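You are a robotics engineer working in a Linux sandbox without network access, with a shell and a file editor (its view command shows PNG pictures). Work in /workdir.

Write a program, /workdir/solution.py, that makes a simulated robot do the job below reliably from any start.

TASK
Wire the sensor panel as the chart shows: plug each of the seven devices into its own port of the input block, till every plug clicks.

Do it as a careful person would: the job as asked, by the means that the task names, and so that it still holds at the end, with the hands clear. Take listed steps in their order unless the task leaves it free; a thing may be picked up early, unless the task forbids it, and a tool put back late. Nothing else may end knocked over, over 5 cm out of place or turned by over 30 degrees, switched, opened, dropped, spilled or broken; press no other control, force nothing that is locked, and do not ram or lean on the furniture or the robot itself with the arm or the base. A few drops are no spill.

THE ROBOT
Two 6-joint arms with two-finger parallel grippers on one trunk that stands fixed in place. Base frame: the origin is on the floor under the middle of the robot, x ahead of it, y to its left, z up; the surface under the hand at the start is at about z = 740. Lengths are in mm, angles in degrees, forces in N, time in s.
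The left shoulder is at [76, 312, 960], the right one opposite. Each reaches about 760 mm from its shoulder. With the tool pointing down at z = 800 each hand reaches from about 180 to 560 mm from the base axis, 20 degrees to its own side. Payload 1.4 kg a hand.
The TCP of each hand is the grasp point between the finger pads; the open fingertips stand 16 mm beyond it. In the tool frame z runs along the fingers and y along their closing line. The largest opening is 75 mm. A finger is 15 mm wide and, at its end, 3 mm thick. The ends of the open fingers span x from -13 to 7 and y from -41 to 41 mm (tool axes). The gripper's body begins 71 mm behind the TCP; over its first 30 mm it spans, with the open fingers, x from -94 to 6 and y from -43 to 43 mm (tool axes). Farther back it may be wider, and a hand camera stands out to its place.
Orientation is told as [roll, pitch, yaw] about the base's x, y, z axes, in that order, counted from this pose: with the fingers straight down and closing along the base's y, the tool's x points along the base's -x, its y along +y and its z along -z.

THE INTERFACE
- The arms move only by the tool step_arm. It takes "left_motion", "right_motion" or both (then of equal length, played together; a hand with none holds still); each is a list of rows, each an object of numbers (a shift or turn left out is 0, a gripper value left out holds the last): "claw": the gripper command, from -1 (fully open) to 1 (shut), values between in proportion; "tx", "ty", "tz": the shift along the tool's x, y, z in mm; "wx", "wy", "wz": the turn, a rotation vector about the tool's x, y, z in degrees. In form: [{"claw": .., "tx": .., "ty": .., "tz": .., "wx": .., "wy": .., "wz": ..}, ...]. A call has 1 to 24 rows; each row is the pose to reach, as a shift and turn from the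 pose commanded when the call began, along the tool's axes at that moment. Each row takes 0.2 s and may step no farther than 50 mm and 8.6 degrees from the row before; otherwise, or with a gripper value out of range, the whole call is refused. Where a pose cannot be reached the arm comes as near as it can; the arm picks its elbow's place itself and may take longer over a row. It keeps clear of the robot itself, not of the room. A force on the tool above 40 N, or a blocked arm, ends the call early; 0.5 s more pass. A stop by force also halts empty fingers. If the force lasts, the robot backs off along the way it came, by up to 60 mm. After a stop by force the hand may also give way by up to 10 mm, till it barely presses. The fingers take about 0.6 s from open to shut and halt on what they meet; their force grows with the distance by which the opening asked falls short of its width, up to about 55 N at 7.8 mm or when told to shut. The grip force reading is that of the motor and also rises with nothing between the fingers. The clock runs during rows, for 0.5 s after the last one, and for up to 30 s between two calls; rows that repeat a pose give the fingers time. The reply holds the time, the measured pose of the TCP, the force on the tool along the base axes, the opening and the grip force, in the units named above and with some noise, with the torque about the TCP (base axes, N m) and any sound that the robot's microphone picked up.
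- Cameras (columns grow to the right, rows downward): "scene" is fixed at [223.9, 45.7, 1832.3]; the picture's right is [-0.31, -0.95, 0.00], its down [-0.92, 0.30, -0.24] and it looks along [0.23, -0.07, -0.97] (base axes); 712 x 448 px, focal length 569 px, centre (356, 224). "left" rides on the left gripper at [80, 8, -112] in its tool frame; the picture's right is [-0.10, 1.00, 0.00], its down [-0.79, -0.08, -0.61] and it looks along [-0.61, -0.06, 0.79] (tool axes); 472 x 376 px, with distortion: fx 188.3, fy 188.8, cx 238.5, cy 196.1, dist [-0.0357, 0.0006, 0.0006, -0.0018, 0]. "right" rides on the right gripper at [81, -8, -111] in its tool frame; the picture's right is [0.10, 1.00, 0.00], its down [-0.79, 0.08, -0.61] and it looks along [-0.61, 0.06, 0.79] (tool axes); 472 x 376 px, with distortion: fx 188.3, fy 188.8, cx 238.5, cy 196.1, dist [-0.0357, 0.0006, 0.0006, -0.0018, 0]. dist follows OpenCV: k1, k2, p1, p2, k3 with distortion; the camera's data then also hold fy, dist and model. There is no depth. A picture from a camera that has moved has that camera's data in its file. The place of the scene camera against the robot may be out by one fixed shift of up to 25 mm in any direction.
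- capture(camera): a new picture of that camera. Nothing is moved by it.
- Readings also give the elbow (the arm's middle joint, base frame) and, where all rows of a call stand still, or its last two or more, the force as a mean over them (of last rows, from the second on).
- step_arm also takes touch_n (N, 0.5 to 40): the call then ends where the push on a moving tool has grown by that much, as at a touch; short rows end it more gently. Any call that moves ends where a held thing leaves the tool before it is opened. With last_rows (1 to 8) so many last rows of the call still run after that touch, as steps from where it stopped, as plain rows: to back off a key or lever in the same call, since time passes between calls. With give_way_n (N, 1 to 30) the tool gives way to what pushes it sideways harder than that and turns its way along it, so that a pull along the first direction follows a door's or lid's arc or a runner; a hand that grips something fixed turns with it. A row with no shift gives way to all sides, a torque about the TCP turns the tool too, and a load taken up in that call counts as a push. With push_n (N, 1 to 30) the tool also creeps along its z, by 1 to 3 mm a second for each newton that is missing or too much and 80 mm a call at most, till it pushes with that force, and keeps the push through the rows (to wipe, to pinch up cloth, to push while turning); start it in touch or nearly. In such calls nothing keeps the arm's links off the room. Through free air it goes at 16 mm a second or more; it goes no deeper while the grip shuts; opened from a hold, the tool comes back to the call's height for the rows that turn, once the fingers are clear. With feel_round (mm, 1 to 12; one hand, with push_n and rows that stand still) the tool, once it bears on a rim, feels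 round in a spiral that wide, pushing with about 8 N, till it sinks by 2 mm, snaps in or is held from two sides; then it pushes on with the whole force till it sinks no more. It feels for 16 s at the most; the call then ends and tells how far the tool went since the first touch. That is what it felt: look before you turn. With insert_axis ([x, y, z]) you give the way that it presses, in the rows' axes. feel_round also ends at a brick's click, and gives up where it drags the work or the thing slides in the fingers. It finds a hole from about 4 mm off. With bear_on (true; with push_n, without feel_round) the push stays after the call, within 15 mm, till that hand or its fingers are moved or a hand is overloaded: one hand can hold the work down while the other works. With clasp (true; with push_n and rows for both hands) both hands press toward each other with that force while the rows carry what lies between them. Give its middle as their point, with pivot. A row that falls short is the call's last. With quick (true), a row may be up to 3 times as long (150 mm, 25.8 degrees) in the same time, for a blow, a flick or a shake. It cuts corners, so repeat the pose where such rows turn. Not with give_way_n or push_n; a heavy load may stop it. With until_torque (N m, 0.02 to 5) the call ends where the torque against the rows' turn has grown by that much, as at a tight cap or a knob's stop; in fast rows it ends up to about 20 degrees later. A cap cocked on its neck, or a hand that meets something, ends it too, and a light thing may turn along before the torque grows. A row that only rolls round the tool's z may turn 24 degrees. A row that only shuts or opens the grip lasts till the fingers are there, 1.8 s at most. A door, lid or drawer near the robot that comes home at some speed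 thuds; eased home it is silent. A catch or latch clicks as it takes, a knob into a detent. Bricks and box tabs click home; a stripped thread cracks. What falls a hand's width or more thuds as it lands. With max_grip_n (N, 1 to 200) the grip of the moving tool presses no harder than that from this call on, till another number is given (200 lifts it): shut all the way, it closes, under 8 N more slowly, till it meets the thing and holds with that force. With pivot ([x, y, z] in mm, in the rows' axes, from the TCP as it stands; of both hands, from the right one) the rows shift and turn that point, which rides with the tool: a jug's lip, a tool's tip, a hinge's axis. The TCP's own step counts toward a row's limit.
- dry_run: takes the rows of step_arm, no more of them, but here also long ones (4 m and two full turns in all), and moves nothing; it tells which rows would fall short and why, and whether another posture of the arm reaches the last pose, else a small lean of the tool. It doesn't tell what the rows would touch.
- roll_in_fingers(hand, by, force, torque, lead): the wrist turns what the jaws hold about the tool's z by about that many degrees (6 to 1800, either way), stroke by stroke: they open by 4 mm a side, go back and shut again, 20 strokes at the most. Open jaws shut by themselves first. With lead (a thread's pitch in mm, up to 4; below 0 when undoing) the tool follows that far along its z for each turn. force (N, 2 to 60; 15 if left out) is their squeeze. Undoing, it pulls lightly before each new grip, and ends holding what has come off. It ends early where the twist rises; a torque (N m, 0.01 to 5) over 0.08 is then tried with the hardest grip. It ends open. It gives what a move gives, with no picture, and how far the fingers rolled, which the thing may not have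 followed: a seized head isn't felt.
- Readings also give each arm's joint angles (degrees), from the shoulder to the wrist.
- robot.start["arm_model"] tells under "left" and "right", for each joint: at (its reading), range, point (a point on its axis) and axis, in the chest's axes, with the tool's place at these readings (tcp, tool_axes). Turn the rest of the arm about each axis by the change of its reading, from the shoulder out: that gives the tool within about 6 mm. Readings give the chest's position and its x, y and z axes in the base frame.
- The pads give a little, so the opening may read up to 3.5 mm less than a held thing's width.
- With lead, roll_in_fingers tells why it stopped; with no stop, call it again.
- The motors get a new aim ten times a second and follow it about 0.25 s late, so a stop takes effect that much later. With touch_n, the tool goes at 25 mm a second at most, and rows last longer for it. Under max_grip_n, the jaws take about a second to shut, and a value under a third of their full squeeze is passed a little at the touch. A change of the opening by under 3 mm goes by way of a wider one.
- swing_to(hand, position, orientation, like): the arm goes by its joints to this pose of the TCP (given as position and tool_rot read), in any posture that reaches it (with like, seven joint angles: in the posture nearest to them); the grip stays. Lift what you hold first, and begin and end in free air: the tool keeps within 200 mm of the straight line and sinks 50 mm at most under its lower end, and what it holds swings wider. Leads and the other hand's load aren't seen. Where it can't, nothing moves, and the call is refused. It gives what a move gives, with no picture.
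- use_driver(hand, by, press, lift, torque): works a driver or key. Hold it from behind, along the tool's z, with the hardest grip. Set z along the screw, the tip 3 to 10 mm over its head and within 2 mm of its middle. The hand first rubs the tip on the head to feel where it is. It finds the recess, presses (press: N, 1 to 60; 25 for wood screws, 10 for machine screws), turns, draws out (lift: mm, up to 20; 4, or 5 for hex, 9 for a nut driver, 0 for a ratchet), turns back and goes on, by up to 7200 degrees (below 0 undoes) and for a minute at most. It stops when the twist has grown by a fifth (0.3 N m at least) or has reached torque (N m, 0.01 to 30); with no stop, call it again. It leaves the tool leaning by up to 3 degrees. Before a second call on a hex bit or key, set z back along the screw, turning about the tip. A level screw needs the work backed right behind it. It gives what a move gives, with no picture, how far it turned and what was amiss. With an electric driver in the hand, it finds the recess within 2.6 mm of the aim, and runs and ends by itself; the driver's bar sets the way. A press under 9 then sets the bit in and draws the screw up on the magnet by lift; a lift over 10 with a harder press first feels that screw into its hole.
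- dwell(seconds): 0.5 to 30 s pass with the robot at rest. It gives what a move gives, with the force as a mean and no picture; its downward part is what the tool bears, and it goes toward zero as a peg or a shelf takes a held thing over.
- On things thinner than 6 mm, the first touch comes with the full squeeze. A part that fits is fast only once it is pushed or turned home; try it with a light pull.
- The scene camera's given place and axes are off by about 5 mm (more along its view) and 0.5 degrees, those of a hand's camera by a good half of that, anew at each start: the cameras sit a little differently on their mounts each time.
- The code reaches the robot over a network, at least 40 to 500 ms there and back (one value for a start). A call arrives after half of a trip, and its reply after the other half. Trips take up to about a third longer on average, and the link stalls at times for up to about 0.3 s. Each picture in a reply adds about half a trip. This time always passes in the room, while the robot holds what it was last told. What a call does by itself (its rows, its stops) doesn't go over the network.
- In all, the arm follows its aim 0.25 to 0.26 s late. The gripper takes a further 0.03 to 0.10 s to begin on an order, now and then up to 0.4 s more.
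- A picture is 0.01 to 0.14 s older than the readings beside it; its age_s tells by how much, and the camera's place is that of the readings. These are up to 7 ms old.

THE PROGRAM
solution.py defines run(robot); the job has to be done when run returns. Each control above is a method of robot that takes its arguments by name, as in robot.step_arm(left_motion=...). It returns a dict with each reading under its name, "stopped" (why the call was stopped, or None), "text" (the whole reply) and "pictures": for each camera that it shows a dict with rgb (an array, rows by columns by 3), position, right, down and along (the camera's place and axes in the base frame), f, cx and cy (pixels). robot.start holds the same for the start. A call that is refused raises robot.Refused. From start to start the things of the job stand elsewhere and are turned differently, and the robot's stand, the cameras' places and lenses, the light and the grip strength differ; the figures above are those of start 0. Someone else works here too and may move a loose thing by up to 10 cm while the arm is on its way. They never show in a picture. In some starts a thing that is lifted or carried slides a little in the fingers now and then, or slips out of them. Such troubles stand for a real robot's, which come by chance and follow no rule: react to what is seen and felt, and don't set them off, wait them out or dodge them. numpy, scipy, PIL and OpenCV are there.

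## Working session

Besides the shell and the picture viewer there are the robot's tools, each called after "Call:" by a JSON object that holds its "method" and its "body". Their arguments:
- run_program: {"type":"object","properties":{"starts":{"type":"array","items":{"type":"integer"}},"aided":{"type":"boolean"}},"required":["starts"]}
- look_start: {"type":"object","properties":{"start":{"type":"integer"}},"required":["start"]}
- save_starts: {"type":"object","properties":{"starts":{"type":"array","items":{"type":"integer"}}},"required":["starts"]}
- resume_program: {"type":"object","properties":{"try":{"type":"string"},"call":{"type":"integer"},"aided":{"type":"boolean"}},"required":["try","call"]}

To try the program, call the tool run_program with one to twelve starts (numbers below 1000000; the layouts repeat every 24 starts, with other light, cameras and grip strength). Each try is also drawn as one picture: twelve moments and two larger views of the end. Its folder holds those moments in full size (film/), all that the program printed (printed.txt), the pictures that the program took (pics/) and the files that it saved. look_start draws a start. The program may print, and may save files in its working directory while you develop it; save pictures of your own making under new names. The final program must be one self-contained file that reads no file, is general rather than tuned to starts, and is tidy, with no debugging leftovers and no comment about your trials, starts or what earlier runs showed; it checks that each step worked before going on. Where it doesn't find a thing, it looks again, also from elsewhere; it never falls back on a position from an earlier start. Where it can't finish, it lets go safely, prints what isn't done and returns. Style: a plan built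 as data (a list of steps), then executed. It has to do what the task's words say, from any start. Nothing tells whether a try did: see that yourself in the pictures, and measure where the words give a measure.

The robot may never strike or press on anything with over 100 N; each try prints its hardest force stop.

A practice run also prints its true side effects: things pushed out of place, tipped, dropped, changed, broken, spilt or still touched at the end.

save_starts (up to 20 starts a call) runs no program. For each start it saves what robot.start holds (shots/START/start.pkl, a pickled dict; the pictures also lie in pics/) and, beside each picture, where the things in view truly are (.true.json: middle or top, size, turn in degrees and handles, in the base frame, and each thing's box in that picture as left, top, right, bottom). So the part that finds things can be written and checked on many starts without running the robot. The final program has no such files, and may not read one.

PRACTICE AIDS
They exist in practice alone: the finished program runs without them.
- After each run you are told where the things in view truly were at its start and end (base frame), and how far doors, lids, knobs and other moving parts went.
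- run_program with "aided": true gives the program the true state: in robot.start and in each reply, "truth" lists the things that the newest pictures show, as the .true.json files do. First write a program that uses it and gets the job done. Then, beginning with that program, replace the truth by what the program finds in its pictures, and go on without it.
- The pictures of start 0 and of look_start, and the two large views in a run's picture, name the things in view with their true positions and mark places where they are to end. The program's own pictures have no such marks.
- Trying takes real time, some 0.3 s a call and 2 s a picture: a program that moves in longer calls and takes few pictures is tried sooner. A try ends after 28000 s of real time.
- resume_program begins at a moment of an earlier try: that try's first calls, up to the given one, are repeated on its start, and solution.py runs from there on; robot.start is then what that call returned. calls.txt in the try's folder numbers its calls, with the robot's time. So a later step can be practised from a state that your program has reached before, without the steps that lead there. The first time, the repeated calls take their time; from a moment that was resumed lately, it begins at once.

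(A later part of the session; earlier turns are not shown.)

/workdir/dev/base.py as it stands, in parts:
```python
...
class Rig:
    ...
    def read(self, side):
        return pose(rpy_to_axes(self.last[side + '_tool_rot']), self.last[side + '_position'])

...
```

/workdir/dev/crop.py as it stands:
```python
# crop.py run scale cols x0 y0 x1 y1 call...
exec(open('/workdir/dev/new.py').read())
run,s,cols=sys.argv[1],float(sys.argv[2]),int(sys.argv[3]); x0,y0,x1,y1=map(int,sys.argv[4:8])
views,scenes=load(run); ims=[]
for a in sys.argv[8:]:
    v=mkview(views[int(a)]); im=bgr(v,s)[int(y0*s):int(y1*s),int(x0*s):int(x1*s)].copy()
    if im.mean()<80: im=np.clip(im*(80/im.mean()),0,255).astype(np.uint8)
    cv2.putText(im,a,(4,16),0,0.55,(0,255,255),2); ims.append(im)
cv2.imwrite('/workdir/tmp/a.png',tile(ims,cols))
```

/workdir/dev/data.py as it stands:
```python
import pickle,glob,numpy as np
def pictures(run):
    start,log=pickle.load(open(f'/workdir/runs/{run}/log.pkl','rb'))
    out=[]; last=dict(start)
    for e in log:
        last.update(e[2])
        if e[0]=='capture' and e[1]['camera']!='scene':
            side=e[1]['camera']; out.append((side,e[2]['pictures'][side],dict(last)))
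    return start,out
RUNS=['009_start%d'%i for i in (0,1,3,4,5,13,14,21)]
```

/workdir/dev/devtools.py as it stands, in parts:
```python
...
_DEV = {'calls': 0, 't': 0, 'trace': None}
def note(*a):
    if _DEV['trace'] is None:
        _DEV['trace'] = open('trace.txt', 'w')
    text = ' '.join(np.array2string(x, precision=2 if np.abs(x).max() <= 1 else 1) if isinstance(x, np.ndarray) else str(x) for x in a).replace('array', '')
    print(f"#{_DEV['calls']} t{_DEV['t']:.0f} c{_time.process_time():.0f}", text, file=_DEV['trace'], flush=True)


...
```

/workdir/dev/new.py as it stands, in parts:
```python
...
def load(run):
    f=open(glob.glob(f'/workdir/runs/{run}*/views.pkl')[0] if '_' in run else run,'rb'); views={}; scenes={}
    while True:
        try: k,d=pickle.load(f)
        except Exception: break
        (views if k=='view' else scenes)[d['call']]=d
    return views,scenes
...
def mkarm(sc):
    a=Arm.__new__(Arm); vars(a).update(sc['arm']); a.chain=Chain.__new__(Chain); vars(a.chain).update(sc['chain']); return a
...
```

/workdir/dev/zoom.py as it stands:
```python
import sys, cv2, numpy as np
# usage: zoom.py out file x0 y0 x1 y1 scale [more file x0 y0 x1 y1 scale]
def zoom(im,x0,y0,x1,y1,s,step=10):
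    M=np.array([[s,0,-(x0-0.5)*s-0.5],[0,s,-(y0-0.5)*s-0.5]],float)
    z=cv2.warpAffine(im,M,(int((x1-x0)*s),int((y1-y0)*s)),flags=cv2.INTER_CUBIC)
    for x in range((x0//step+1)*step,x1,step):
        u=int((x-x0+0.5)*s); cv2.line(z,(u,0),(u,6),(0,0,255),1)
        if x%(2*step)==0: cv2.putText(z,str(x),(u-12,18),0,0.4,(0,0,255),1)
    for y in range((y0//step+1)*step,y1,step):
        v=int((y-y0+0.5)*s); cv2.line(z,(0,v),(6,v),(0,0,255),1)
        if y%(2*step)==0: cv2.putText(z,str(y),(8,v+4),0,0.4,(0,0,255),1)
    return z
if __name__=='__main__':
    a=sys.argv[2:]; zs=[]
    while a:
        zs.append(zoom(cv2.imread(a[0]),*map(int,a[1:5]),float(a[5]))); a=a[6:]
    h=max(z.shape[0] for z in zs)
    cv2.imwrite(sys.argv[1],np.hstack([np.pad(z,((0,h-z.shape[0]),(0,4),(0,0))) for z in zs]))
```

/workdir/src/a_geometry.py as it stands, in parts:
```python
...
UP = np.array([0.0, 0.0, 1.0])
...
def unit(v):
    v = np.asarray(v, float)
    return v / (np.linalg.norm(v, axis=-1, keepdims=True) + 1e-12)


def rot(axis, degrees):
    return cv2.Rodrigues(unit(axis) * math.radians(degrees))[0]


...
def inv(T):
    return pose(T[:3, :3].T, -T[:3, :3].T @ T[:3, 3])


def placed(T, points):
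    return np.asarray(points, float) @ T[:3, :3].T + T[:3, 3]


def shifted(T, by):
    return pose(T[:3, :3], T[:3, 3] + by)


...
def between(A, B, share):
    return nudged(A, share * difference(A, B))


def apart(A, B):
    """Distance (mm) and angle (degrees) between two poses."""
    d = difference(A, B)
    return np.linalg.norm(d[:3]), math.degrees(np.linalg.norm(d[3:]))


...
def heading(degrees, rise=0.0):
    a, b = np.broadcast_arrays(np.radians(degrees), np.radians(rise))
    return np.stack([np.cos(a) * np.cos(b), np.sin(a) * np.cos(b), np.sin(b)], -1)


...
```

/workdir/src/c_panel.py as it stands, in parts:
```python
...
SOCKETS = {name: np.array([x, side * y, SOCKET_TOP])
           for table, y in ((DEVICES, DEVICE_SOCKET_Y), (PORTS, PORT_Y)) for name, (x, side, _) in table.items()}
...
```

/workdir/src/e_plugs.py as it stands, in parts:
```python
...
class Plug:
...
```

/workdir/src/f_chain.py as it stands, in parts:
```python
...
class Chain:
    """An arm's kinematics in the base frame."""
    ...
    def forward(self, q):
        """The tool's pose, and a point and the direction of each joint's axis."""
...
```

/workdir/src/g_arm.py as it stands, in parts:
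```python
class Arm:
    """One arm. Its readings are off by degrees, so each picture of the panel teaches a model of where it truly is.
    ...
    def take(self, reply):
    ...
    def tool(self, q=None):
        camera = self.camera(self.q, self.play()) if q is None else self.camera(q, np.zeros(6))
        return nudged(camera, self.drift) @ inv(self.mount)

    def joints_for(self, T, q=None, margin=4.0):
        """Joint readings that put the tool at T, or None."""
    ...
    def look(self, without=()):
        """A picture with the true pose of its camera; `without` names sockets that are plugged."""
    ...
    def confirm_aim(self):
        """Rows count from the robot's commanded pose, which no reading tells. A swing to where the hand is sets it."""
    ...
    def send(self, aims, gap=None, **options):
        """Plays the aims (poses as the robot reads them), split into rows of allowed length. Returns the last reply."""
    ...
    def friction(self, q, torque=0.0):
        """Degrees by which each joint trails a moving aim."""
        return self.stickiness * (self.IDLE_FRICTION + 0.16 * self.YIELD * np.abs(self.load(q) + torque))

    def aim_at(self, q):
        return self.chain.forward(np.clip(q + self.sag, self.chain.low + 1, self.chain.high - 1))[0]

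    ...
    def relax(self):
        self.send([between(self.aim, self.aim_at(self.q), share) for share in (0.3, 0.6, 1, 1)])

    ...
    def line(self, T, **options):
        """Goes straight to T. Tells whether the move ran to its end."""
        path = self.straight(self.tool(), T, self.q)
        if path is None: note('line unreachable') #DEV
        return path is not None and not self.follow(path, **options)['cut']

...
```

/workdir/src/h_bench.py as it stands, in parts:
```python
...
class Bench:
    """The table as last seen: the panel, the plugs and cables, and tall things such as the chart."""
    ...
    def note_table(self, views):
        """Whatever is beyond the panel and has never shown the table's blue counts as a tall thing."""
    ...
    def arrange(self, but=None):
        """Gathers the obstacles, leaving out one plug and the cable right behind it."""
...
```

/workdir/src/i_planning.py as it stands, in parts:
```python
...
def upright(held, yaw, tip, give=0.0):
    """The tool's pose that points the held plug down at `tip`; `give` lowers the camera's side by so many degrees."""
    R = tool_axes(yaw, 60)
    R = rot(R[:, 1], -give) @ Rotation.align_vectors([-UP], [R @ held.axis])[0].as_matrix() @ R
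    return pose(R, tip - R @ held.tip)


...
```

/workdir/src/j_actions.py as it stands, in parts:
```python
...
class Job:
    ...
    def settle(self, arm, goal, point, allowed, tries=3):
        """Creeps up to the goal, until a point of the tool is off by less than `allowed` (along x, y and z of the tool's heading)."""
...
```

```bash
cd /workdir && cat dev/tr.sh; ls runs; grep -E "STEP|before|lowered|pressed|SETBACK|hold gap|held back" runs/014_start16/trace.txt | cut -c1-150 | head -120
```

```text
#!/bin/bash
# tr.sh run from to [extra exclude regex]
awk -v a=$2 -v b=$3 '{n=substr($1,2)+0} n>=a && n<=b' /workdir/runs/$1/trace.txt | grep -v -E "${4:-look |follow|route cost|yaws}" | sed -E -e 's/ t[0-9]+ c[0-9]+//' -e 's/\(the readings are from.*//' -e 's/  +/ /g' -e 's/\[ /[/g' | cut -c1-${W:-200}
003_start23
004_start16
005_start15
005_start16
006_start16
007_start16
008_start16
009_start0
009_start1
009_start13
009_start14
009_start21
009_start3
009_start4
009_start5
010_start16
010_start5
011_start16
012_start16
012_start3
013_start16
014_start16
014_start5
#0 t0 c1 === STEP rest ['left']
#0 t0 c1 === STEP rest ['right']
#0 t0 c1 === STEP find_panel ['left']
#10 t15 c3 === STEP rest ['left']
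#11 t19 c3 === STEP find_panel ['right']
#21 t35 c5 === STEP rest ['right']
#22 t38 c5 === STEP plug_in ['BIN B', '1']
#38 t81 c18 held back 31.3 deep 0.1 side -2.8 lean 57
#41 t84 c18 hold gap 14.1 slide 0.6 score 0.51 tip [26.7  0.  28.4]
#43 t91 c20 hold gap 14.3 slide -0.9 score 0.37 tip [26.   0.  27.9]
#48 t97 c20 before BIN B yaw -15.0 ahead -2.5 tip [-2.6 -0.8  5.5]
#50 t100 c20 lowered tip [-0.3 -0.1 -5.7] axis [ 0.02 -0.   -1.  ]
#51 t103 c20 pressed 6 F [-0.3, -0.7, 8.8] tip [-1.2 -0.6 -5.6] axis [ 0.03 -0.   -1.  ] False
#52 t105 c20 pressed 12 F [0.8, -1.2, 12.2] tip [-2.3 -0.4 -6.9] axis [ 0.05 -0.01 -1.  ] False
#53 t107 c20 pressed 18 F [1.3, -2.5, 13.8] tip [ -5.3  -0.4 -10.9] axis [ 0.07 -0.   -1.  ] False
#54 t109 c20 pressed 24 F [0.8, 1.0, 3.1] tip [-1.  -0.4 -6.6] axis [ 0.14  0.01 -0.99] False
#59 t114 c21 hold gap 14.3 slide 0.6 score 0.36 tip [26.5 -0.  28.2]
#63 t120 c21 before BIN B yaw -15.0 ahead -6 tip [-7.2  0.5  4.9]
#65 t123 c21 lowered tip [-1.  -0.2 -5.1] axis [ 0.02 -0.   -1.  ]
#66 t125 c21 pressed 6 F [-1.3, 1.3, 10.1] tip [-2.1  0.5 -5.9] axis [ 0.03 -0.   -1.  ] False
#67 t127 c21 pressed 12 F [0.5, -1.0, 8.8] tip [-2.9 -0.3 -7.9] axis [ 0.05 -0.01 -1.  ] False
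#68 t129 c21 pressed 18 F [0.6, -1.8, 10.7] tip [ -5.   -0.2 -10.4] axis [ 0.08 -0.01 -1.  ] False
#69 t132 c21 pressed 24 F [0.1, 0.1, 3.2] tip [-1.9 -0.2 -7.4] axis [ 0.13 -0.   -0.99] False
#74 t136 c21 hold gap 14.3 slide 0.1 score 0.32 tip [26.6 -0.  28.3]
#78 t142 c22 before BIN B yaw -15.0 ahead 1 tip [ 0.6 -0.9  4.8]
#80 t145 c22 lowered tip [-0.5 -0.2 -7.6] axis [ 0. -0. -1.]
#81 t148 c22 pressed 6 F [-3.3, 0.9, 11.1] tip [-2.1  0.3 -7.5] axis [ 0. -0. -1.] False
#82 t149 c22 pressed 12 F [-1.6, -0.6, 12.5] tip [-2.8 -0.6 -8.7] axis [ 0.02 -0.   -1.  ] False
#83 t152 c22 pressed 18 F [1.6, -2.0, 10.9] tip [ -5.7  -0.8 -14.5] axis [ 0.04 -0.   -1.  ] True
#87 t157 c22 === STEP plug_in ['1', 'BIN B']
#108 t206 c36 held back 31.4 deep -16.2 side 6.0 lean 105
#112 t210 c36 hold gap 0.0 slide -18.2 score 0.03 tip [17.  -0.  23.1]
#112 t210 c36 SETBACK 1 the plug is not in the fingers
#135 t263 c49 held back 33.0 deep -24.8 side -6.1 lean 129
#139 t268 c49 hold gap 0.0 slide -14.3 score 0.13 tip [30.3  0.  18.2]
#139 t268 c49 SETBACK 1 the plug is not in the fingers
#162 t321 c64 held back 29.8 deep -20.7 side 5.6 lean 112
#166 t326 c64 hold gap 0.3 slide 4.1 score 0.18 tip [39.1 -0.  17.5]
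#166 t326 c64 SETBACK 1 the plug is not in the fingers
#189 t378 c78 held back 27.1 deep -20.1 side 4.2 lean 111
#193 t383 c78 hold gap 0.0 slide 4.3 score 0.16 tip [36.5  0.  18.4]
#193 t383 c78 SETBACK 1 the plug is not in the fingers
#194 t385 c78 === STEP plug_in ['VACUUM', '2']
#209 t425 c88 held back 30.0 deep 1.4 side 0.6 lean 59
#212 t428 c88 hold gap 14.4 slide 1.5 score 0.55 tip [27.7  0.  26.2]
#214 t435 c90 hold gap 14.4 slide -0.3 score 0.44 tip [27.4 -0.  26.1]
#219 t441 c90 before VACUUM yaw 15.0 ahead -2.5 tip [-3.8 -1.   3.6]
#221 t443 c90 lowered tip [ 1.2 -0.3 -5.3] axis [ 0.02  0.   -1.  ]
#222 t446 c90 pressed 6 F [-2.0, -0.8, 8.6] tip [ 1.1  0.2 -6.1] axis [ 0.02  0.01 -1.  ] False
#223 t448 c90 pressed 12 F [-3.0, -0.8, 12.3] tip [ 0.5  1.  -8.3] axis [ 0.03  0.02 -1.  ] False
#224 t450 c90 pressed 18 F [0.9, 1.2, 12.4] tip [ -1.    1.6 -14.1] axis [ 0.05  0.03 -1.  ] True
#228 t455 c90 === STEP plug_in ['2', 'VACUUM']
#246 t498 c104 held back 28.8 deep 2.1 side -4.5 lean 63
#249 t502 c104 hold gap 17.0 slide 0.1 score 0.46 tip [26.7  0.  22.2]
#251 t507 c105 hold gap 17.0 slide -1.2 score 0.32 tip [25.6  0.  21.6]
#256 t513 c106 before 2 yaw 15.0 ahead -2.5 tip [-1.5 -3.   5.9]
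#258 t515 c106 lowered tip [-1.  -1.2 -4.5] axis [ 0.01  0.01 -1.  ]
#259 t518 c106 pressed 6 F [-1.5, -0.7, 8.8] tip [-1.4 -1.2 -6.5] axis [ 0.01  0.01 -1.  ] False
#260 t520 c106 pressed 12 F [-3.0, -1.3, 14.1] tip [-1.9 -0.7 -9.4] axis [ 0.03  0.02 -1.  ] False
#261 t522 c106 pressed 18 F [-5.7, -4.0, 19.1] tip [ -3.3  -0.3 -13.1] axis [ 0.05  0.04 -1.  ] False
#262 t524 c106 pressed 24 F [-1.1, -1.4, 0.5] tip [-1.   0.9 -9.8] axis [ 0.14  0.07 -0.99] False
#267 t529 c106 hold gap 17.0 slide 0.9 score 0.45 tip [26.4  0.  22.1]
#272 t537 c106 before 2 yaw 15.0 ahead -6 tip [-3.9  1.  -6.3]
#274 t538 c106 lowered tip [-4.3 -0.4 -6.4] axis [ 0.02 -0.   -1.  ]
#275 t541 c106 pressed 6 F [8.4, 2.2, 1.8] tip [-4.9  0.5 -7.4] axis [ 0.03  0.01 -1.  ] False
#276 t543 c107 pressed 12 F [5.6, 2.2, 6.5] tip [-6.   2.  -9.4] axis [ 0.04  0.02 -1.  ] False
#277 t545 c107 pressed 18 F [0.6, 0.2, 2.1] tip [-4.   1.2 -6.9] axis [ 0.09  0.04 -0.99] False
#282 t550 c107 hold gap 17.0 slide 1.6 score 0.49 tip [27.8  0.  22.8]
#287 t556 c107 before 2 yaw 15.0 ahead 1 tip [-0.9  0.   4.6]
#289 t558 c107 lowered tip [ 5.8  4.6 -1.7] axis [ 0.03  0.02 -1.  ]
#291 t561 c107 hold gap 17.0 slide -0.0 score 0.52 tip [27.8  0.  22.7]
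#294 t564 c108 before 2 yaw 15.0 ahead -2.5 tip [-1.9  0.1  5.2]
#296 t566 c108 lowered tip [-3.7  0.1 -6. ] axis [ 0.01 -0.01 -1.  ]
#297 t569 c108 pressed 6 F [0.4, -0.8, 9.2] tip [-5.1  1.9 -8. ] axis [ 0.01 -0.   -1.  ] False
#298 t571 c108 pressed 12 F [-0.5, -1.1, 12.5] tip [-6.   3.6 -9.8] axis [ 0.03  0.01 -1.  ] False
#299 t573 c108 pressed 18 F [-1.4, -1.3, 16.3] tip [ -7.5   3.9 -13.2] axis [ 0.06  0.03 -1.  ] False
#300 t575 c108 pressed 24 F [3.1, 1.4, 0.6] tip [-4.2  3.2 -8.8] axis [ 0.15  0.07 -0.99] False
#305 t580 c108 hold gap 17.0 slide -0.0 score 0.51 tip [27.8  0.  22.7]
#308 t584 c108 before 2 yaw 15.0 ahead -9 tip [-8.5 -0.4  6.2]
#310 t586 c108 lowered tip [-3.8 -0.4 -4.1] axis [ 0.04  0.01 -1.  ]
#311 t589 c108 pressed 6 F [-0.5, 0.4, 7.2] tip [-4.6  0.2 -6.6] axis [ 0.04  0.01 -1.  ] False
#312 t591 c108 pressed 12 F [-1.6, -0.5, 12.1] tip [-5.8  2.9 -9.7] axis [ 0.05  0.03 -1.  ] False
#313 t593 c108 pressed 18 F [-2.2, -1.6, 17.2] tip [ -7.1   3.5 -13.1] axis [ 0.09  0.05 -0.99] False
#314 t596 c109 pressed 24 F [1.0, 1.9, 0.2] tip [-4.   1.9 -8.4] axis [ 0.17  0.09 -0.98] False
#319 t600 c109 hold gap 17.0 slide -0.0 score 0.51 tip [27.8  0.  22.7]
#324 t607 c109 before 2 yaw 15.0 ahead 4 tip [5.8 0.4 8.6]
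#326 t610 c109 lowered tip [ 9.2  6.1 -6.3] axis [ 0.03  0.02 -1.  ]
#327 t612 c109 SETBACK 2 the plug does not click
#340 t639 c119 SETBACK 2 no plug can be taken
#359 t695 c133 held back 34.8 deep 3.0 side 2.5 lean 63
#362 t698 c134 hold gap 14.3 slide 0.8 score 0.5 tip [33.1  0.  24.5]
#365 t708 c136 hold gap 14.3 slide -0.1 score 0.49 tip [33.   0.  24.5]
#368 t712 c136 before 2 yaw 15.0 ahead -2.5 tip [-0.8 -0.4  6.7]
#370 t714 c136 lowered tip [-1.   0.9 -6.1] axis [ 0.02  0.   -1.  ]
#371 t717 c136 pressed 6 F [0.7, 0.3, 7.7] tip [-1.3  1.3 -7.9] axis [ 0.03  0.02 -1.  ] False
#372 t719 c136 pressed 12 F [-1.2, -0.7, 11.7] tip [ -2.1   2.1 -10.8] axis [ 0.06  0.03 -1.  ] False
#373 t721 c137 pressed 18 F [-3.7, -3.2, 18.2] tip [ -4.3   4.1 -14.4] axis [ 0.09  0.06 -0.99] False
#374 t723 c137 pressed 24 F [3.5, 1.0, 0.6] tip [-1.   2.4 -9.6] axis [ 0.19  0.1  -0.98] False
#379 t728 c137 hold gap 14.3 slide 0.1 score 0.53 tip [33.2  0.  24.6]
#384 t735 c137 before 2 yaw 15.0 ahead -6 tip [-5.6 -1.4  5.1]
#386 t737 c137 lowered tip [-3.4  0.6 -5.4] axis [ 0.02  0.01 -1.  ]
#387 t740 c137 pressed 6 F [-1.1, -1.1, 8.6] tip [-4.5  2.2 -7.7] axis [ 0.02  0.01 -1.  ] False
#388 t742 c137 pressed 12 F [-2.7, -2.1, 15.0] tip [ -5.5   3.5 -10.4] axis [ 0.04  0.02 -1.  ] False
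#389 t744 c137 pressed 18 F [-3.4, -3.3, 18.6] tip [ -6.9   4.3 -14. ] axis [ 0.07  0.04 -1.  ] False
#390 t746 c137 pressed 24 F [0.9, -0.5, 1.6] tip [-3.4  2.9 -9.6] axis [ 0.16  0.08 -0.98] False
#395 t750 c137 hold gap 14.3 slide 0.3 score 0.52 tip [33.4  0.  24.7]
#400 t758 c138 before 2 yaw 15.0 ahead 1 tip [-0.  -0.9  6.1]
#402 t760 c138 lowered tip [ 5.7  0.7 -1.6] axis [ 0.03  0.01 -1.  ]
#404 t762 c138 hold gap 14.3 slide 0.1 score 0.52 tip [33.5  0.  24.7]
#409 t768 c138 before 2 yaw 15.0 ahead -2.5 tip [-2.3 -2.2  5.2]
#411 t770 c138 lowered tip [-3.7  0.3 -6.2] axis [ 0.01 -0.01 -1.  ]
#412 t773 c138 pressed 6 F [-1.2, -1.1, 9.6] tip [-4.6  1.2 -7.7] axis [ 0.01  0.   -1.  ] False
#413 t775 c138 pressed 12 F [-2.1, -2.6, 13.6] tip [ -5.7   3.3 -10. ] axis [ 0.03  0.02 -1.  ] False
#414 t777 c138 pressed 18 F [-3.9, -2.7, 17.1] tip [ -6.8   2.9 -13.1] axis [ 0.07  0.04 -1.  ] False
#415 t779 c138 pressed 24 F [1.2, -1.1, 0.5] tip [-3.8  2.3 -8.7] axis [ 0.16  0.08 -0.98] False
#420 t784 c139 hold gap 14.3 slide 0.0 score 0.55 tip [33.5  0.  24.7]
#425 t791 c139 before 2 yaw 15.0 ahead -9 tip [-11.6  -2.3   2.6]
#427 t793 c139 lowered tip [-5.8  0.9 -4.6] axis [ 0.02  0.   -1.  ]
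#428 t796 c139 pressed 6 F [-0.6, 0.8, 7.9] tip [-6.7  1.6 -6.7] axis [ 0.03  0.01 -1.  ] False
#429 t798 c139 pressed 12 F [-1.3, -1.4, 12.4] tip [-7.8  3.5 -9.6] axis [ 0.05  0.02 -1.  ] False
```

```bash
cd /workdir && cat dev/devtools.py; W=330 bash dev/tr.sh 014_start16 256 264 XXXX; sed -n 258,263p runs/014_start16/calls.txt | cut -c1-900
```

```text
import pickle as _pickle, time as _time, traceback as _traceback
np.set_printoptions(precision=1, suppress=True, linewidth=250, legacy='1.25')
_DEV = {'calls': 0, 't': 0, 'trace': None}


def note(*a):
    if _DEV['trace'] is None:
        _DEV['trace'] = open('trace.txt', 'w')
    text = ' '.join(np.array2string(x, precision=2 if np.abs(x).max() <= 1 else 1) if isinstance(x, np.ndarray) else str(x) for x in a).replace('array', '')
    print(f"#{_DEV['calls']} t{_DEV['t']:.0f} c{_time.process_time():.0f}", text, file=_DEV['trace'], flush=True)


def _dump(item):
    with open('views.pkl', 'ab') as f:
        _pickle.dump(item, f)


def keep(arm, view):
    view.call = _DEV['calls']
    _dump(('view', dict(call=view.call, side=arm.side, rgb=view.rgb.astype(np.uint8), T=view.T, focus=view.focus, centre=view.centre, dist=view.distortion,
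                        gap=arm.gap, mount=arm.mount, locked=view.locked, level=view.table_level, base=arm.base, told=view.told, q=arm.q)))


def keep_scene(job, arm):
    b = job.bench
    _dump(('scene', dict(call=_DEV['calls'], side=arm.side, views=[v.call for v in job.views], plugs=[(p.colour, p.tip, p.axis, p.score) for p in b.loose[arm.sign]],
                         cables=list(b.cables[arm.sign]), plugged=list(b.plugged), arches=dict(b.arches), top=b.top, bare=b.seen_bare,
                         arm={k: v for k, v in vars(arm).items() if k not in ('robot', 'chain')}, chain=vars(arm.chain))))


class _Spy:
    def __init__(self, robot):
        self._robot, self.start, self.Refused = robot, robot.start, robot.Refused

    def __getattr__(self, name):
        def call(**kw):
            r = getattr(self._robot, name)(**kw)
            _DEV['calls'] += 1
            _DEV['t'] = r.get('t', _DEV['t'])
            if name != 'capture':
                side = 'left' if 'left_motion' in kw or kw.get('hand') == 'left' else 'right'
                extra = [l for l in r['text'].split('\n') if not l.startswith(('left_', 'right_', 'chest', 't:', 'left joints', 'right joints', 'stops so far'))]
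                options = {k: v for k, v in kw.items() if 'motion' not in k and k not in ('insert_axis', 'like', 'position', 'orientation')}
                if extra or options:
                    note('  call', name, side, 'F', r[side + '_ft_force'], 'gap', r[side + '_finger_gap'], options or '', [e[:150] for e in extra])
            return r
        return call


_run = run


def run(robot):
    try:
        _run(_Spy(robot))
    except Exception:
        note(_traceback.format_exc())
        raise
#256 follow 1 miss [0.04 0.04 0.07 -0.11 -0.14 0.07] way [0. -0. 0. 0. -0. 0.] sag [0.36 -0.32 0.75 -0.21 -0.08 0.26] stick [1. 0.9 1.1 1.2 1.1 1.2] q [44. 38. 117. -37. 117. 17.]
#256 settle [1. -3. -0.1]
#256 before 2 yaw 15.0 ahead -2.5 tip [-1.5 -3. 5.9]
#257 follow 0 miss [0. 1.2 -0.2 -0.3 0.1 0.1] way [1. 1. 1. -1. -1. 1.] sag [0.35 -0.27 0.71 -0.24 -0.13 0.27] stick [1. 0.9 1.1 1.2 1.1 1.2] q [44. 41. 117. -41. 116. 17.]
#258 look right share 0.36 surprise [-0.15 0.84 0.71 -0.11 0.03 0.06]
#258 lowered tip [-1. -1.2 -4.5] axis [0.01 0.01 -1. ]
#259 pressed 6 F [-1.5, -0.7, 8.8] tip [-1.4 -1.2 -6.5] axis [0.01 0.01 -1. ] False
#260 pressed 12 F [-3.0, -1.3, 14.1] tip [-1.9 -0.7 -9.4] axis [0.03 0.02 -1. ] False
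#261 pressed 18 F [-5.7, -4.0, 19.1] tip [-3.3 -0.3 -13.1] axis [0.05 0.04 -1. ] False
#262 call step_arm right F [-1.1, -1.4, 0.5] gap 17.0 ['stopped in row 6 (right hand): the arm was blocked; the commanded pose is now the measured one']
#262 pressed 24 F [-1.1, -1.4, 0.5] tip [-1. 0.9 -9.8] axis [0.14 0.07 -0.99] False
#263 look right share 0.47 surprise [0.2 -1.3 -0. -0.1 -0.1 0. ]
258 515.7 s capture
259 517.9 s step_arm
260 519.9 s step_arm
261 521.9 s step_arm
262 524.3 s step_arm
263 524.6 s capture
```

```bash
cd /workdir && cat dev/new.py dev/show.py; cat build.py; ls dev tmp | head -120
```

```text
import glob,os,sys,pickle,time
sys.path.insert(0,'/workdir/dev')
for _f in sorted(glob.glob('/workdir/src/*.py')):
    exec(compile(open(_f).read(),_f,'exec'))
from data import *
from zoom import zoom
np.set_printoptions(precision=2,suppress=True,linewidth=200)
def tile(ims,cols):
    h=max(i.shape[0] for i in ims); w=max(i.shape[1] for i in ims)
    rows=(len(ims)+cols-1)//cols
    M=np.zeros((rows*h,cols*w,3),np.uint8)
    for k,i in enumerate(ims): M[(k//cols)*h:(k//cols)*h+i.shape[0],(k%cols)*w:(k%cols)*w+i.shape[1]]=i
    return M
def bgr(view,s=1):
    return cv2.resize(np.ascontiguousarray(view.rgb[:,:,::-1]).clip(0,255).astype(np.uint8),None,fx=s,fy=s,interpolation=cv2.INTER_CUBIC)
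def overlay(view,M,T,s=2,without=()):
    im=bgr(view,s)
    idx,uv,n,off,found=M.match(view,T,2,without)
    for p,o,f in zip(uv,off,found):
        cv2.circle(im,tuple(((p+0.5)*s-0.5).round().astype(int)),1,(0,255,0) if f and abs(o)<0.8 else (0,0,255),-1)
    return im
def reading_of(rep,side):
    return pose(Rotation.from_euler('xyz',rep[side+'_tool_rot'],degrees=True).as_matrix()@DOWN_POSE,rep[side+'_position'])
def load(run):
    f=open(glob.glob(f'/workdir/runs/{run}*/views.pkl')[0] if '_' in run else run,'rb'); views={}; scenes={}
    while True:
        try: k,d=pickle.load(f)
        except Exception: break
        (views if k=='view' else scenes)[d['call']]=d
    return views,scenes
def mkview(d):
    T=d['told']
    v=View(dict(rgb=d['rgb'],f=d['focus'][0],fy=d['focus'][1],cx=d['centre'][0],cy=d['centre'][1],dist=d['dist'],right=T[:3,0],down=T[:3,1],along=T[:3,2],position=T[:3,3]))
    v.T=d['T']; v.blind=v.cover(hand_silhouette(d['gap']),2,d['mount']); v.table_level=d['level']; v.call=d['call']; v.locked=d['locked']
    return v
def mkarm(sc):
    a=Arm.__new__(Arm); vars(a).update(sc['arm']); a.chain=Chain.__new__(Chain); vars(a.chain).update(sc['chain']); return a
def draw_plug(im,v,p,s,col=(0,0,255)):
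    toward=v.T[:3,3]-p.at(30); side=unit(np.cross(p.axis,toward))
    b=np.array([0,10.9,11,21.9,22,40,54]); r=plug_radius(b)
    P=np.vstack([p.at(b)+r[:,None]*side,(p.at(b)-r[:,None]*side)[::-1]])
    cv2.polylines(im,[np.round(((v.project(P)+.5)*s-.5)*8).astype(np.int32)],True,col,1,cv2.LINE_AA,3)
def draw_path(im,v,P,s,col=(255,0,255)):
    for u in v.project(P): cv2.circle(im,tuple(np.round((u+.5)*s-.5).astype(int).tolist()),1,col,-1)
def note(*a): pass
def keep(*a): pass
# show.py run scale cols call...   (call may be sN for the survey ending at N)
exec(open('/workdir/dev/new.py').read())
run,s,cols=sys.argv[1],float(sys.argv[2]),int(sys.argv[3])
views,scenes=load(run); ims=[]
for a in sys.argv[4:]:
    sc=scenes[int(a[1:])] if a[0]=='s' else None
    for c in (sc['views'] if sc else [int(a)]):
        v=mkview(views[c]); im=bgr(v,s)
        if im.mean()<70: im=np.clip(im*(70/im.mean()),0,255).astype(np.uint8)
        if sc:
            for i,p in enumerate(sc['plugs']):
                draw_plug(im,v,Plug(*p),s); cv2.putText(im,str(i),tuple((v.project(p[1]+8*p[2])*s).astype(int).tolist()),0,0.45,(255,255,255),1)
            for P in sc['cables']: draw_path(im,v,P,s)
            for P in sc['arches'].values(): draw_path(im,v,P[::2],s,(255,255,0))
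        im=im[:int(300*s)]
        cv2.putText(im,str(c),(4,16),0,0.55,(0,255,255),2); ims.append(im)
cv2.imwrite('/workdir/tmp/a.png',tile(ims,cols))
import glob,sys,re
src=''.join(open(f).read() for f in sorted(glob.glob('/workdir/src/*.py')))
if 'final' in sys.argv:
    src=''.join(l for l in src.splitlines(True) if not l.rstrip().endswith('#DEV'))
else:
    src+=open('/workdir/dev/devtools.py').read()
    for a in sys.argv[1:]:
        src+='\n'+(open(a).read() if a.endswith('.py') else a)+'\n'
compile(src,'solution.py','exec')
open('/workdir/solution.py','w').write(src)
print(len(src.splitlines()),'lines')
dev:
arm.py
base.py
cam0.py
crop.py
data.py
devtools.py
exp1.py
exp2.py
exp3.py
exp4.py
exp5.py
exp6.py
exp7.py
exp8.py
kin.py
lib.py
new.py
sheet.py
show.py
tr.sh
vis.py
zoom.py

tmp:
a.png
arm.py
b.png
ba.pkl
ba.py
blobs.py
c.png
ct.pkl
ed.py
fitm.py
fr.py
kp.py
locks.pkl
m0.png
m1.png
m2.png
m3.png
m4.png
m5.png
meas.py
mont.py
plugs.pkl
reach.py
t.py
t1.py
t10.py
t2.py
t3.py
t4.py
t5.py
t6.py
t7.py
t8.py
t9.py
tr.py
tr16.pkl
z.py
z0.png
z1.png
z2.png
```

```bash
cd /workdir && cat > tmp/t.py <<'E'
exec(open('/workdir/dev/new.py').read())
for run,calls in (('014_start16',[50,221,258,370]),('014_start5',None)):
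    views,scenes=load(run)
    if calls is None: 
        import re
        calls=[int(l.split()[0][1:]) for l in open(f'/workdir/runs/{run}/trace.txt') if 'lowered tip' in l][:12:3]
    for c in calls:
        d=views[c]
        sc=[s for s in scenes.values() if s['side']==d['side']][0]
        arm=mkarm(sc); q=d['q']
        F,o,ax=arm.chain.forward(q)
        tip=placed(F,[27,0,26])
        out=[]
        for f in (12,18,24):
            torque=np.cross(ax,tip-o)@np.array([0,0,-f])/1000
            lead=arm.YIELD*torque+np.clip(torque/.5,-1,1)*arm.friction(q,-torque)
            A=arm.chain.forward(q+lead)[0]
            out.append((f,np.round(apart(F,A),1),(A[:3,3]-F[:3,3]).round()))
        print(run,c,q.round(),'torque24',torque,'lead24',lead); print('    ',out)
E
python3 tmp/t.py; grep -h -E "stopped|blocked" runs/0{10,11,12,13,14}*/trace.txt | sed -E 's/.*(stopped[^;]*).*/\1/' | sed -E 's/[0-9]+/N/g' | sort | uniq -c
```

```text
014_start16 50 [ 21.  21. 150. -53.  93.   4.] torque24 [ 0.    9.4   7.09  4.8  -0.07 -0.07] lead24 [ 0.    7.35  5.85  8.57 -0.49 -0.54]
     [(12, array([68.4, 11.3]), array([-43.,  16., -51.])), (18, array([98.6, 16.4]), array([-65.,  24., -70.])), (24, array([131. ,  21.8]), array([-90.,  33., -90.]))]
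014_start16 221 [ 35.  26. 141. -48. 108.  13.] torque24 [ 0.   10.11  7.31  4.65 -0.52 -0.09] lead24 [ 0.    7.85  6.06  8.19 -4.26 -0.65]
     [(12, array([72.4, 11.8]), array([-41., -21., -56.])), (18, array([103.3,  17. ]), array([-62., -32., -76.])), (24, array([137.8,  22.7]), array([-86., -45., -98.]))]
014_start16 258 [ 44.  41. 117. -41. 117.  17.] torque24 [ 0.   12.43  8.29  4.73 -0.73 -0.11] lead24 [ 0.    9.49  6.79  8.32 -5.64 -0.87]
     [(12, array([91. , 13.5]), array([-41., -29., -76.])), (18, array([128.3,  19.3]), array([ -62.,  -43., -104.])), (24, array([170. ,  25.6]), array([ -86.,  -62., -133.]))]
014_start16 370 [ 44.  40. 117. -40. 117.  17.] torque24 [ 0.   12.45  8.39  4.72 -0.75 -0.11] lead24 [ 0.    9.5   6.86  8.31 -5.76 -0.87]
     [(12, array([91.2, 13.5]), array([-40., -28., -77.])), (18, array([128.5,  19.3]), array([ -61.,  -43., -105.])), (24, array([170.4,  25.7]), array([ -85.,  -61., -134.]))]
014_start5 47 [ 29.  29. 139. -43. 102.   8.] torque24 [ 0.    9.99  6.9   4.24 -0.4  -0.  ] lead24 [ 0.    7.71  5.62  7.57 -3.18 -0.  ]
     [(12, array([70.6, 11.1]), array([-44.,  19., -52.])), (18, array([99.9, 15.9]), array([-65.,  28., -70.])), (24, array([132.4,  21.1]), array([-90.,  39., -89.]))]
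014_start5 105 [ 39.  42. 114. -33. 111.  13.] torque24 [ 0.   12.29  8.04  4.32 -0.69 -0.01] lead24 [ 0.    9.34  6.46  7.71 -5.25 -0.1 ]
     [(12, array([89.5, 12.8]), array([-45.,  27., -72.])), (18, array([125.4,  18.2]), array([-67.,  40., -98.])), (24, array([165.2,  24.1]), array([ -93.,   57., -124.]))]
014_start5 139 [ 39.  42. 113. -29. 112.  13.] torque24 [ 0.   12.17  7.96  4.12 -0.77  0.03] lead24 [ 0.    9.23  6.38  7.37 -5.78  0.21]
     [(12, array([88.1, 12.6]), array([-45.,  26., -71.])), (18, array([123.1,  17.9]), array([-67.,  38., -96.])), (24, array([161.8,  23.6]), array([ -92.,   54., -121.]))]
014_start5 205 [ 25.  27. 142. -47. 100.   4.] torque24 [ 0.    9.81  6.96  4.44 -0.37  0.06] lead24 [ 0.    7.58  5.73  7.83 -2.92  0.46]
     [(12, array([69.5, 11.1]), array([-44., -16., -52.])), (18, array([99. , 15.9]), array([-66., -24., -70.])), (24, array([131.7,  21.3]), array([-91., -33., -90.]))]
      4 stopped in row N (left hand): it sank and bears again, or is held from two sides
      5 stopped in row N (left hand): the arm was blocked
     21 stopped in row N (left hand): the force on the tool passed its limit at N N (the readings are from after the stop)
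      1 stopped in row N (right hand): it sank and bears again, or is held from two sides
     17 stopped in row N (right hand): the arm was blocked
      1 stopped in row N (right hand): the arm was blocked (hand on something outside)
      7 stopped in row N (right hand): the force on the tool passed its limit at N N (the readings are from after the stop)grep: runs/012*/trace.txt: No such file or directory
```

```bash
cd /workdir && W=200 bash dev/tr.sh 014_start16 83 86 follow; W=200 bash dev/tr.sh 014_start16 224 227 follow; grep -B0 -A2 -E "pressed.*True" runs/014_start5/trace.txt | cut -c1-200; python3 dev/crop.py 014_start16 3 4 170 110 310 230 80 84 221 225 258 263 370 375
```

```text
#83 call step_arm left F [1.6, -2.0, 10.9] gap 14.3 ['heard: snap']
#83 pressed 18 F [1.6, -2.0, 10.9] tip [-5.7 -0.8 -14.5] axis [0.04 -0. -1. ] True
#84 look left share 0.31 surprise [-0.31 -0.33 0.38 -0.14 -0.15 -0.06]
#224 call step_arm right F [0.9, 1.2, 12.4] gap 14.2 ['heard: snap']
#224 pressed 18 F [0.9, 1.2, 12.4] tip [-1. 1.6 -14.1] axis [0.05 0.03 -1. ] True
#225 look right share 0.68 surprise [-7.2 0.1 1.5 -0.4 -1.3 -0.5]
#50 t97 c24 pressed 18 F [-1.4, 0.2, 12.7] tip [ -2.6  -0.8 -11.8] axis [ 0.07 -0.01 -1.  ] True
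#51 t97 c24 look left share 0.32 surprise [-0.  -1.1  0.7 -0.1 -0.1 -0.1]
#54 t101 c24   follow 1 miss [-0.04  0.18  0.37  0.16 -0.24 -0.06] way [ 1. -1.  1. -1.  1.  1.] sag [ 0.05 -0.1  -0.22 -0.46  0.15 -0.02] stick [0.8 0.9 0.9 1.2 1.  1. ] q [ 31.  24. 149. -53. 104.  
--
#143 t232 c45 pressed 24 F [-1.9, 0.5, -0.6] tip [  4.3  -0.2 -12. ] axis [ 0.12 -0.04 -0.99] True
#144 t232 c46 look left share 0.51 surprise [ 0.05 -0.57  0.06  0.12 -0.04 -0.1 ]
#147 t235 c46   call swing_to left F [-0.1, 0.0, 0.0] gap 27.7 {'hand': 'left'} []
```

View /workdir/tmp/a.png

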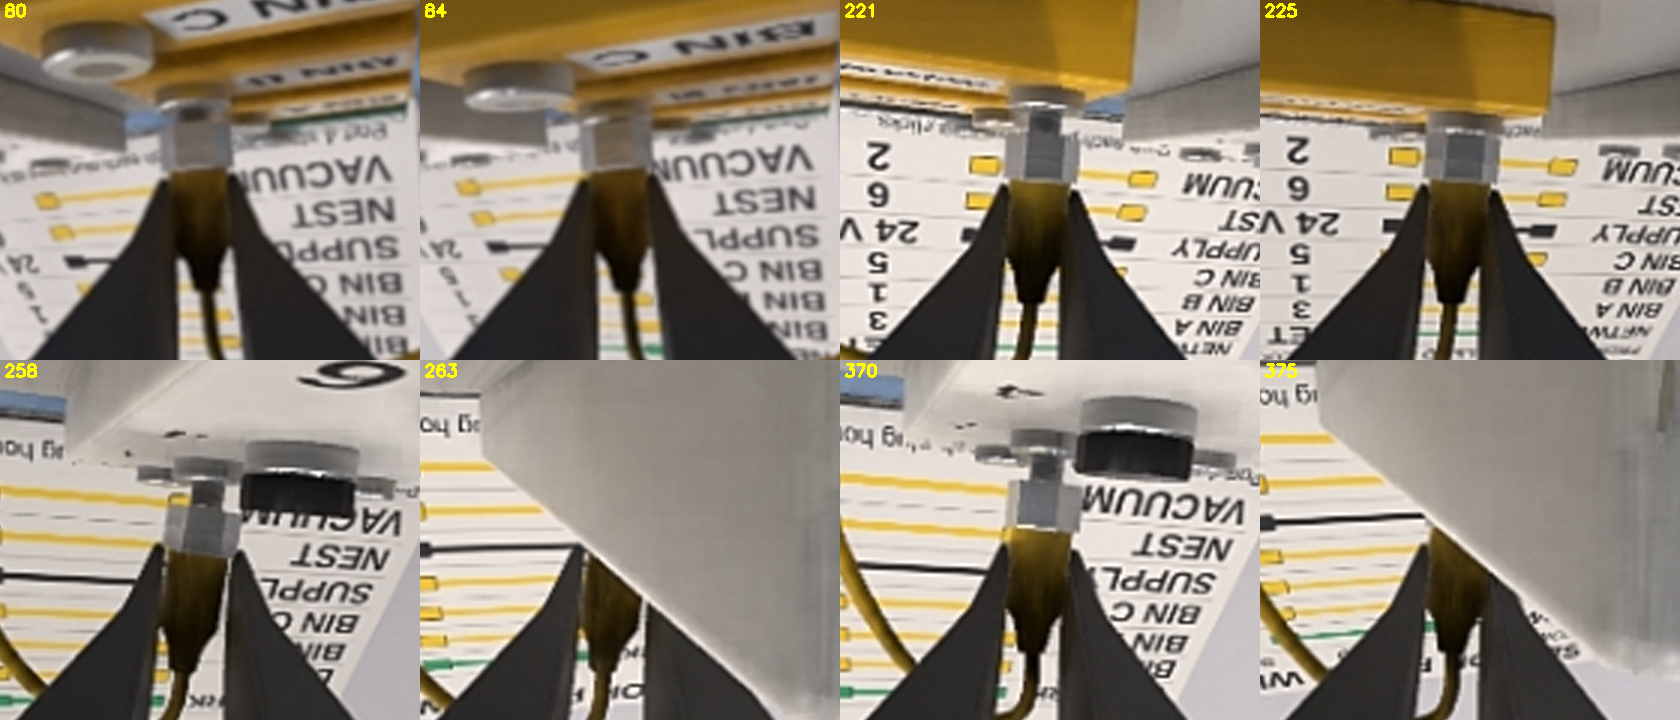

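```bash
cd /workdir && python3 - <<'E'
import json,glob
f=sorted(glob.glob('shots/16/pics/*scene*.true.json'))[0]
d=json.load(open(f))
t=d if isinstance(d,list) else d.get('things',d)
for x in (t[:40] if isinstance(t,list) else list(t.items())[:40]): print(str(x)[:260])
E
python3 - <<'E'
import pickle
s=pickle.load(open('/workdir/shots/16/start.pkl','rb'))
print(s['arm_model']['right']['range'], s['arm_model']['right']['at'])
E
```

```text
{'name': 'green lead', 'centre': [617.0, 403.0, 743.0], 'corners': [[605.0, 458.0, 742.0], [589.0, 336.0, 748.0], [631.0, 332.0, 748.0], [638.0, 455.0, 742.0]], 'top_z': 748.0, 'box': [183, 120, 242, 152]}
{'name': 'green plug', 'centre': [629.0, 307.0, 748.0], 'size': [19.0, 16.0, 53.0], 'yaw': -3.0, 'tilt': 91, 'foot_top_z': [735.0, 761.0], 'box': [242, 132, 267, 142]}
{'name': 'green plug', 'centre': [587.0, 311.0, 748.0], 'size': [19.0, 16.0, 53.0], 'yaw': -3.0, 'tilt': 91, 'foot_top_z': [735.0, 761.0], 'box': [236, 149, 261, 160]}
{'name': 'yellow lead', 'centre': [492.0, 379.0, 743.0], 'corners': [[502.0, 434.0, 742.0], [469.0, 430.0, 742.0], [480.0, 307.0, 748.0], [521.0, 312.0, 748.0]], 'top_z': 748.0, 'box': [177, 178, 239, 205]}
{'name': 'yellow plug', 'centre': [524.0, 288.0, 748.0], 'size': [19.0, 16.0, 53.0], 'yaw': 9.0, 'tilt': 91, 'foot_top_z': [735.0, 761.0], 'box': [239, 180, 265, 188]}
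{'name': 'yellow plug', 'centre': [483.0, 283.0, 748.0], 'size': [19.0, 16.0, 53.0], 'yaw': 9.0, 'tilt': 91, 'foot_top_z': [735.0, 761.0], 'box': [237, 199, 263, 208]}
{'name': 'yellow lead', 'centre': [397.0, 358.0, 743.0], 'corners': [[407.0, 413.0, 742.0], [374.0, 409.0, 742.0], [385.0, 286.0, 748.0], [427.0, 291.0, 748.0]], 'top_z': 748.0, 'box': [175, 222, 238, 250]}
{'name': 'yellow plug', 'centre': [429.0, 267.0, 748.0], 'size': [19.0, 16.0, 53.0], 'yaw': 9.0, 'tilt': 91, 'foot_top_z': [735.0, 761.0], 'box': [238, 225, 265, 234]}
{'name': 'yellow plug', 'centre': [388.0, 262.0, 748.0], 'size': [19.0, 16.0, 53.0], 'yaw': 9.0, 'tilt': 91, 'foot_top_z': [735.0, 761.0], 'box': [236, 245, 262, 254]}
{'name': 'yellow lead', 'centre': [295.0, 350.0, 743.0], 'corners': [[306.0, 405.0, 742.0], [273.0, 401.0, 742.0], [282.0, 278.0, 748.0], [324.0, 283.0, 748.0]], 'top_z': 748.0, 'box': [165, 271, 230, 300]}
{'name': 'yellow plug', 'centre': [327.0, 259.0, 748.0], 'size': [19.0, 16.0, 53.0], 'yaw': 9.0, 'tilt': 91, 'foot_top_z': [735.0, 761.0], 'box': [230, 274, 257, 284]}
{'name': 'yellow plug', 'centre': [285.0, 254.0, 748.0], 'size': [19.0, 16.0, 53.0], 'yaw': 9.0, 'tilt': 91, 'foot_top_z': [735.0, 761.0], 'box': [227, 295, 254, 305]}
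{'name': 'black lead', 'centre': [582.0, -289.0, 743.0], 'corners': [[597.0, -218.0, 748.0], [555.0, -221.0, 748.0], [570.0, -344.0, 742.0], [603.0, -341.0, 742.0]], 'top_z': 748.0, 'box': [497, 193, 559, 222]}
{'name': 'black plug', 'centre': [595.0, -193.0, 748.0], 'size': [19.0, 16.0, 53.0], 'yaw': 7.0, 'tilt': 91, 'foot_top_z': [735.0, 761.0], 'box': [471, 188, 498, 197]}
{'name': 'black plug', 'centre': [553.0, -197.0, 748.0], 'size': [19.0, 16.0, 53.0], 'yaw': 7.0, 'tilt': 91, 'foot_top_z': [735.0, 761.0], 'box': [471, 207, 497, 216]}
{'name': 'yellow lead', 'centre': [491.0, -307.0, 743.0], 'corners': [[512.0, -237.0, 748.0], [470.0, -237.0, 748.0], [474.0, -360.0, 742.0], [508.0, -360.0, 742.0]], 'top_z': 748.0, 'box': [500, 234, 564, 267]}
[[-148.0, 173.0], [-88.0, 118.0], [0.0, 0.0], [2.0, 175.0], [-88.0, 88.0], [2.0, 178.0], [-118.0, 118.0]] [-29.75, 6.24, 0.0, 101.02, 73.82, 90.15, -28.97]
```

```bash
cd /workdir && python3 - <<'E'
import json,glob
f=sorted(glob.glob('shots/16/pics/*scene*.true.json'))[0]
d=json.load(open(f))
t=d if isinstance(d,list) else d.get('things',d)
print(type(d), len(t), [x['name'] for x in t][16:])
for x in t[21:]: print(str(x)[:300])
E
```

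```text
<class 'dict'> 16 []
```

```bash
cd /workdir && python3 - <<'E'
import json,glob
for f in sorted(glob.glob('shots/16/pics/*.true.json')):
    d=json.load(open(f))
    print(f,{k:(len(v) if hasattr(v,'__len__') else v) for k,v in d.items()})
    for k,v in d.items():
        if k!='things': print(k,str(v)[:400])
    print([x['name'] for x in d['things']])
E
grep -v "^ *$" runs/014_start16/printed.txt | head -20; ls runs/014_start16
```

```text
shots/16/pics/000_left.true.json {'time_s': 0.0, 'things': 16}
time_s 0.0
['green lead', 'green plug', 'green plug', 'yellow lead', 'yellow plug', 'yellow plug', 'yellow lead', 'yellow plug', 'yellow plug', 'yellow lead', 'yellow plug', 'yellow plug', 'black lead', 'black plug', 'black plug', 'yellow lead']
shots/16/pics/000_right.true.json {'time_s': 0.0, 'things': 16}
time_s 0.0
['green lead', 'green plug', 'green plug', 'yellow lead', 'yellow plug', 'yellow plug', 'yellow lead', 'yellow plug', 'yellow plug', 'yellow lead', 'yellow plug', 'yellow plug', 'black lead', 'black plug', 'black plug', 'yellow lead']
shots/16/pics/000_scene.true.json {'time_s': 0.0, 'things': 16}
time_s 0.0
['green lead', 'green plug', 'green plug', 'yellow lead', 'yellow plug', 'yellow plug', 'yellow lead', 'yellow plug', 'yellow plug', 'yellow lead', 'yellow plug', 'yellow plug', 'black lead', 'black plug', 'black plug', 'yellow lead']
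Not done: plug_in 1 BIN B
Not done: plug_in 2 VACUUM
calls.txt
film
film.png
pics
printed.txt
solution.py
trace.txt
views.pkl
```

```bash
cd /workdir && python3 - <<'E'
s=open('dev/devtools.py').read()
s=s.replace("""            _DEV['calls'] += 1
""","""            _DEV['calls'] += 1
            _DEV['last'] = r
""")
s=s.replace("""gap=arm.gap, mount=arm.mount,""","""state={k: v for k, v in vars(arm).items() if k not in ('robot', 'chain', 'sightings')}, gap=arm.gap, mount=arm.mount,""")
s+='''

def restore(robot, run, call):
    """Job state as it was at about this call of an earlier run."""
    import glob
    f, scenes, views = open(glob.glob(f'/workdir/runs/{run}/views.pkl')[0], 'rb'), [], []
    while True:
        try:
            kind, d = _pickle.load(f)
        except Exception:
            break
        if d['call'] <= call:
            (scenes if kind == 'scene' else views).append(d)
    job = Job.__new__(Job)
    job.arms, job.bench, job.views = {}, Bench(), []
    for sc in scenes:
        arm = Arm.__new__(Arm)
        vars(arm).update(sc['arm'])
        arm.chain = Chain.__new__(Chain)
        vars(arm.chain).update(sc['chain'])
        for v in views:
            if v['side'] == arm.side and 'state' in v:
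                vars(arm).update(v['state'])
        arm.robot, arm.aim, arm.aim_is_sure = robot, None, False
        arm.take(robot.start)
        job.arms[arm.side] = arm
        b = job.bench
        b.plugged, b.arches, b.seen_bare = list(sc['plugged']), dict(sc['arches']), sc['bare']
        b.loose[arm.sign], b.cables[arm.sign] = [Plug(*p) for p in sc['plugs']], sc['cables']
    job.bench.note_table([])
    job.bench.arrange()
    _DEV['calls'] = call
    return job


def true_plug(arm, near):
    """The true plug nearest to this point of the panel frame."""
    near = placed(inv(arm.base), near)
    plugs = [t for t in _DEV['last'].get('truth', []) if t['name'].endswith('plug')]
    if not plugs:
        return None
    t = min(plugs, key=lambda t: np.linalg.norm(near - t['centre']))
    return t['centre'], 'tilt', t['tilt'], 'yaw', t['yaw'], t['foot_top_z']
'''
open('dev/devtools.py','w').write(s)
E
cat > dev/x1.py <<'E'
def _run(robot):
    job = restore(robot, '014_start16', 368)
    arm, socket, yaw = job.arms['right'], '2', 15.0
    mouth = SOCKETS[socket]
    held = Plug('yellow', np.array([33., 0, 24.5]), unit([math.sin(math.radians(63)), 0, math.cos(math.radians(63))]))
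    def tip(): return rot(UP, -yaw) @ (placed(arm.tool(), held.tip) - mouth)
    def axis(): return rot(UP, -yaw) @ arm.tool()[:3, :3] @ held.axis
    def report(name, reply=None):
        before = tip(), axis()
        v = job.look(arm)
        note(name, 'F', reply and reply['right_ft_force'], 'M', reply and reply['right_torque'], 'model', *before, 'seen', v.locked, tip(), axis(), 'true', true_plug(arm, mouth + 20 * UP), 'q', arm.q, 'off', np.round(apart(arm.aim, arm.reading)))
    arm.confirm_aim()
    report('start')
    note([t['name'] for t in _DEV['last']['truth']])
    goal = upright(held, yaw, mouth - 1.5 * heading(yaw))
    job.settle(arm, shifted(goal, 6 * UP), held.tip, [1.8, 1.0, 4])
    report('hover')
    arm.line(shifted(goal, -14 * UP), speed=0.08, free=False)
    report('lowered')
    point = placed(arm.tool(), held.tip)
    q0 = arm.joints_for(upright(held, yaw, point - 3 * UP))
    _, origins, axes = arm.chain.forward(q0)
    J = np.cross(axes, placed(inv(arm.base), point) - origins) / 1000
    for force in (6, 12, 15, 18, 20, 22, 24, 26):
        torque = J @ [0, 0, -force]
        aim = arm.aim_at(q0 + arm.YIELD * torque)
        reply = arm.send([between(arm.aim, aim, s) for s in (0.33, 0.66, 1, 1)])
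        report(f'press {force}', reply)
        if 'snap' in reply['text'] or reply['cut']:
            break
    arm.relax()
    report('relaxed')
E
python3 build.py dev/x1.py
```

```text
1492 lines
```

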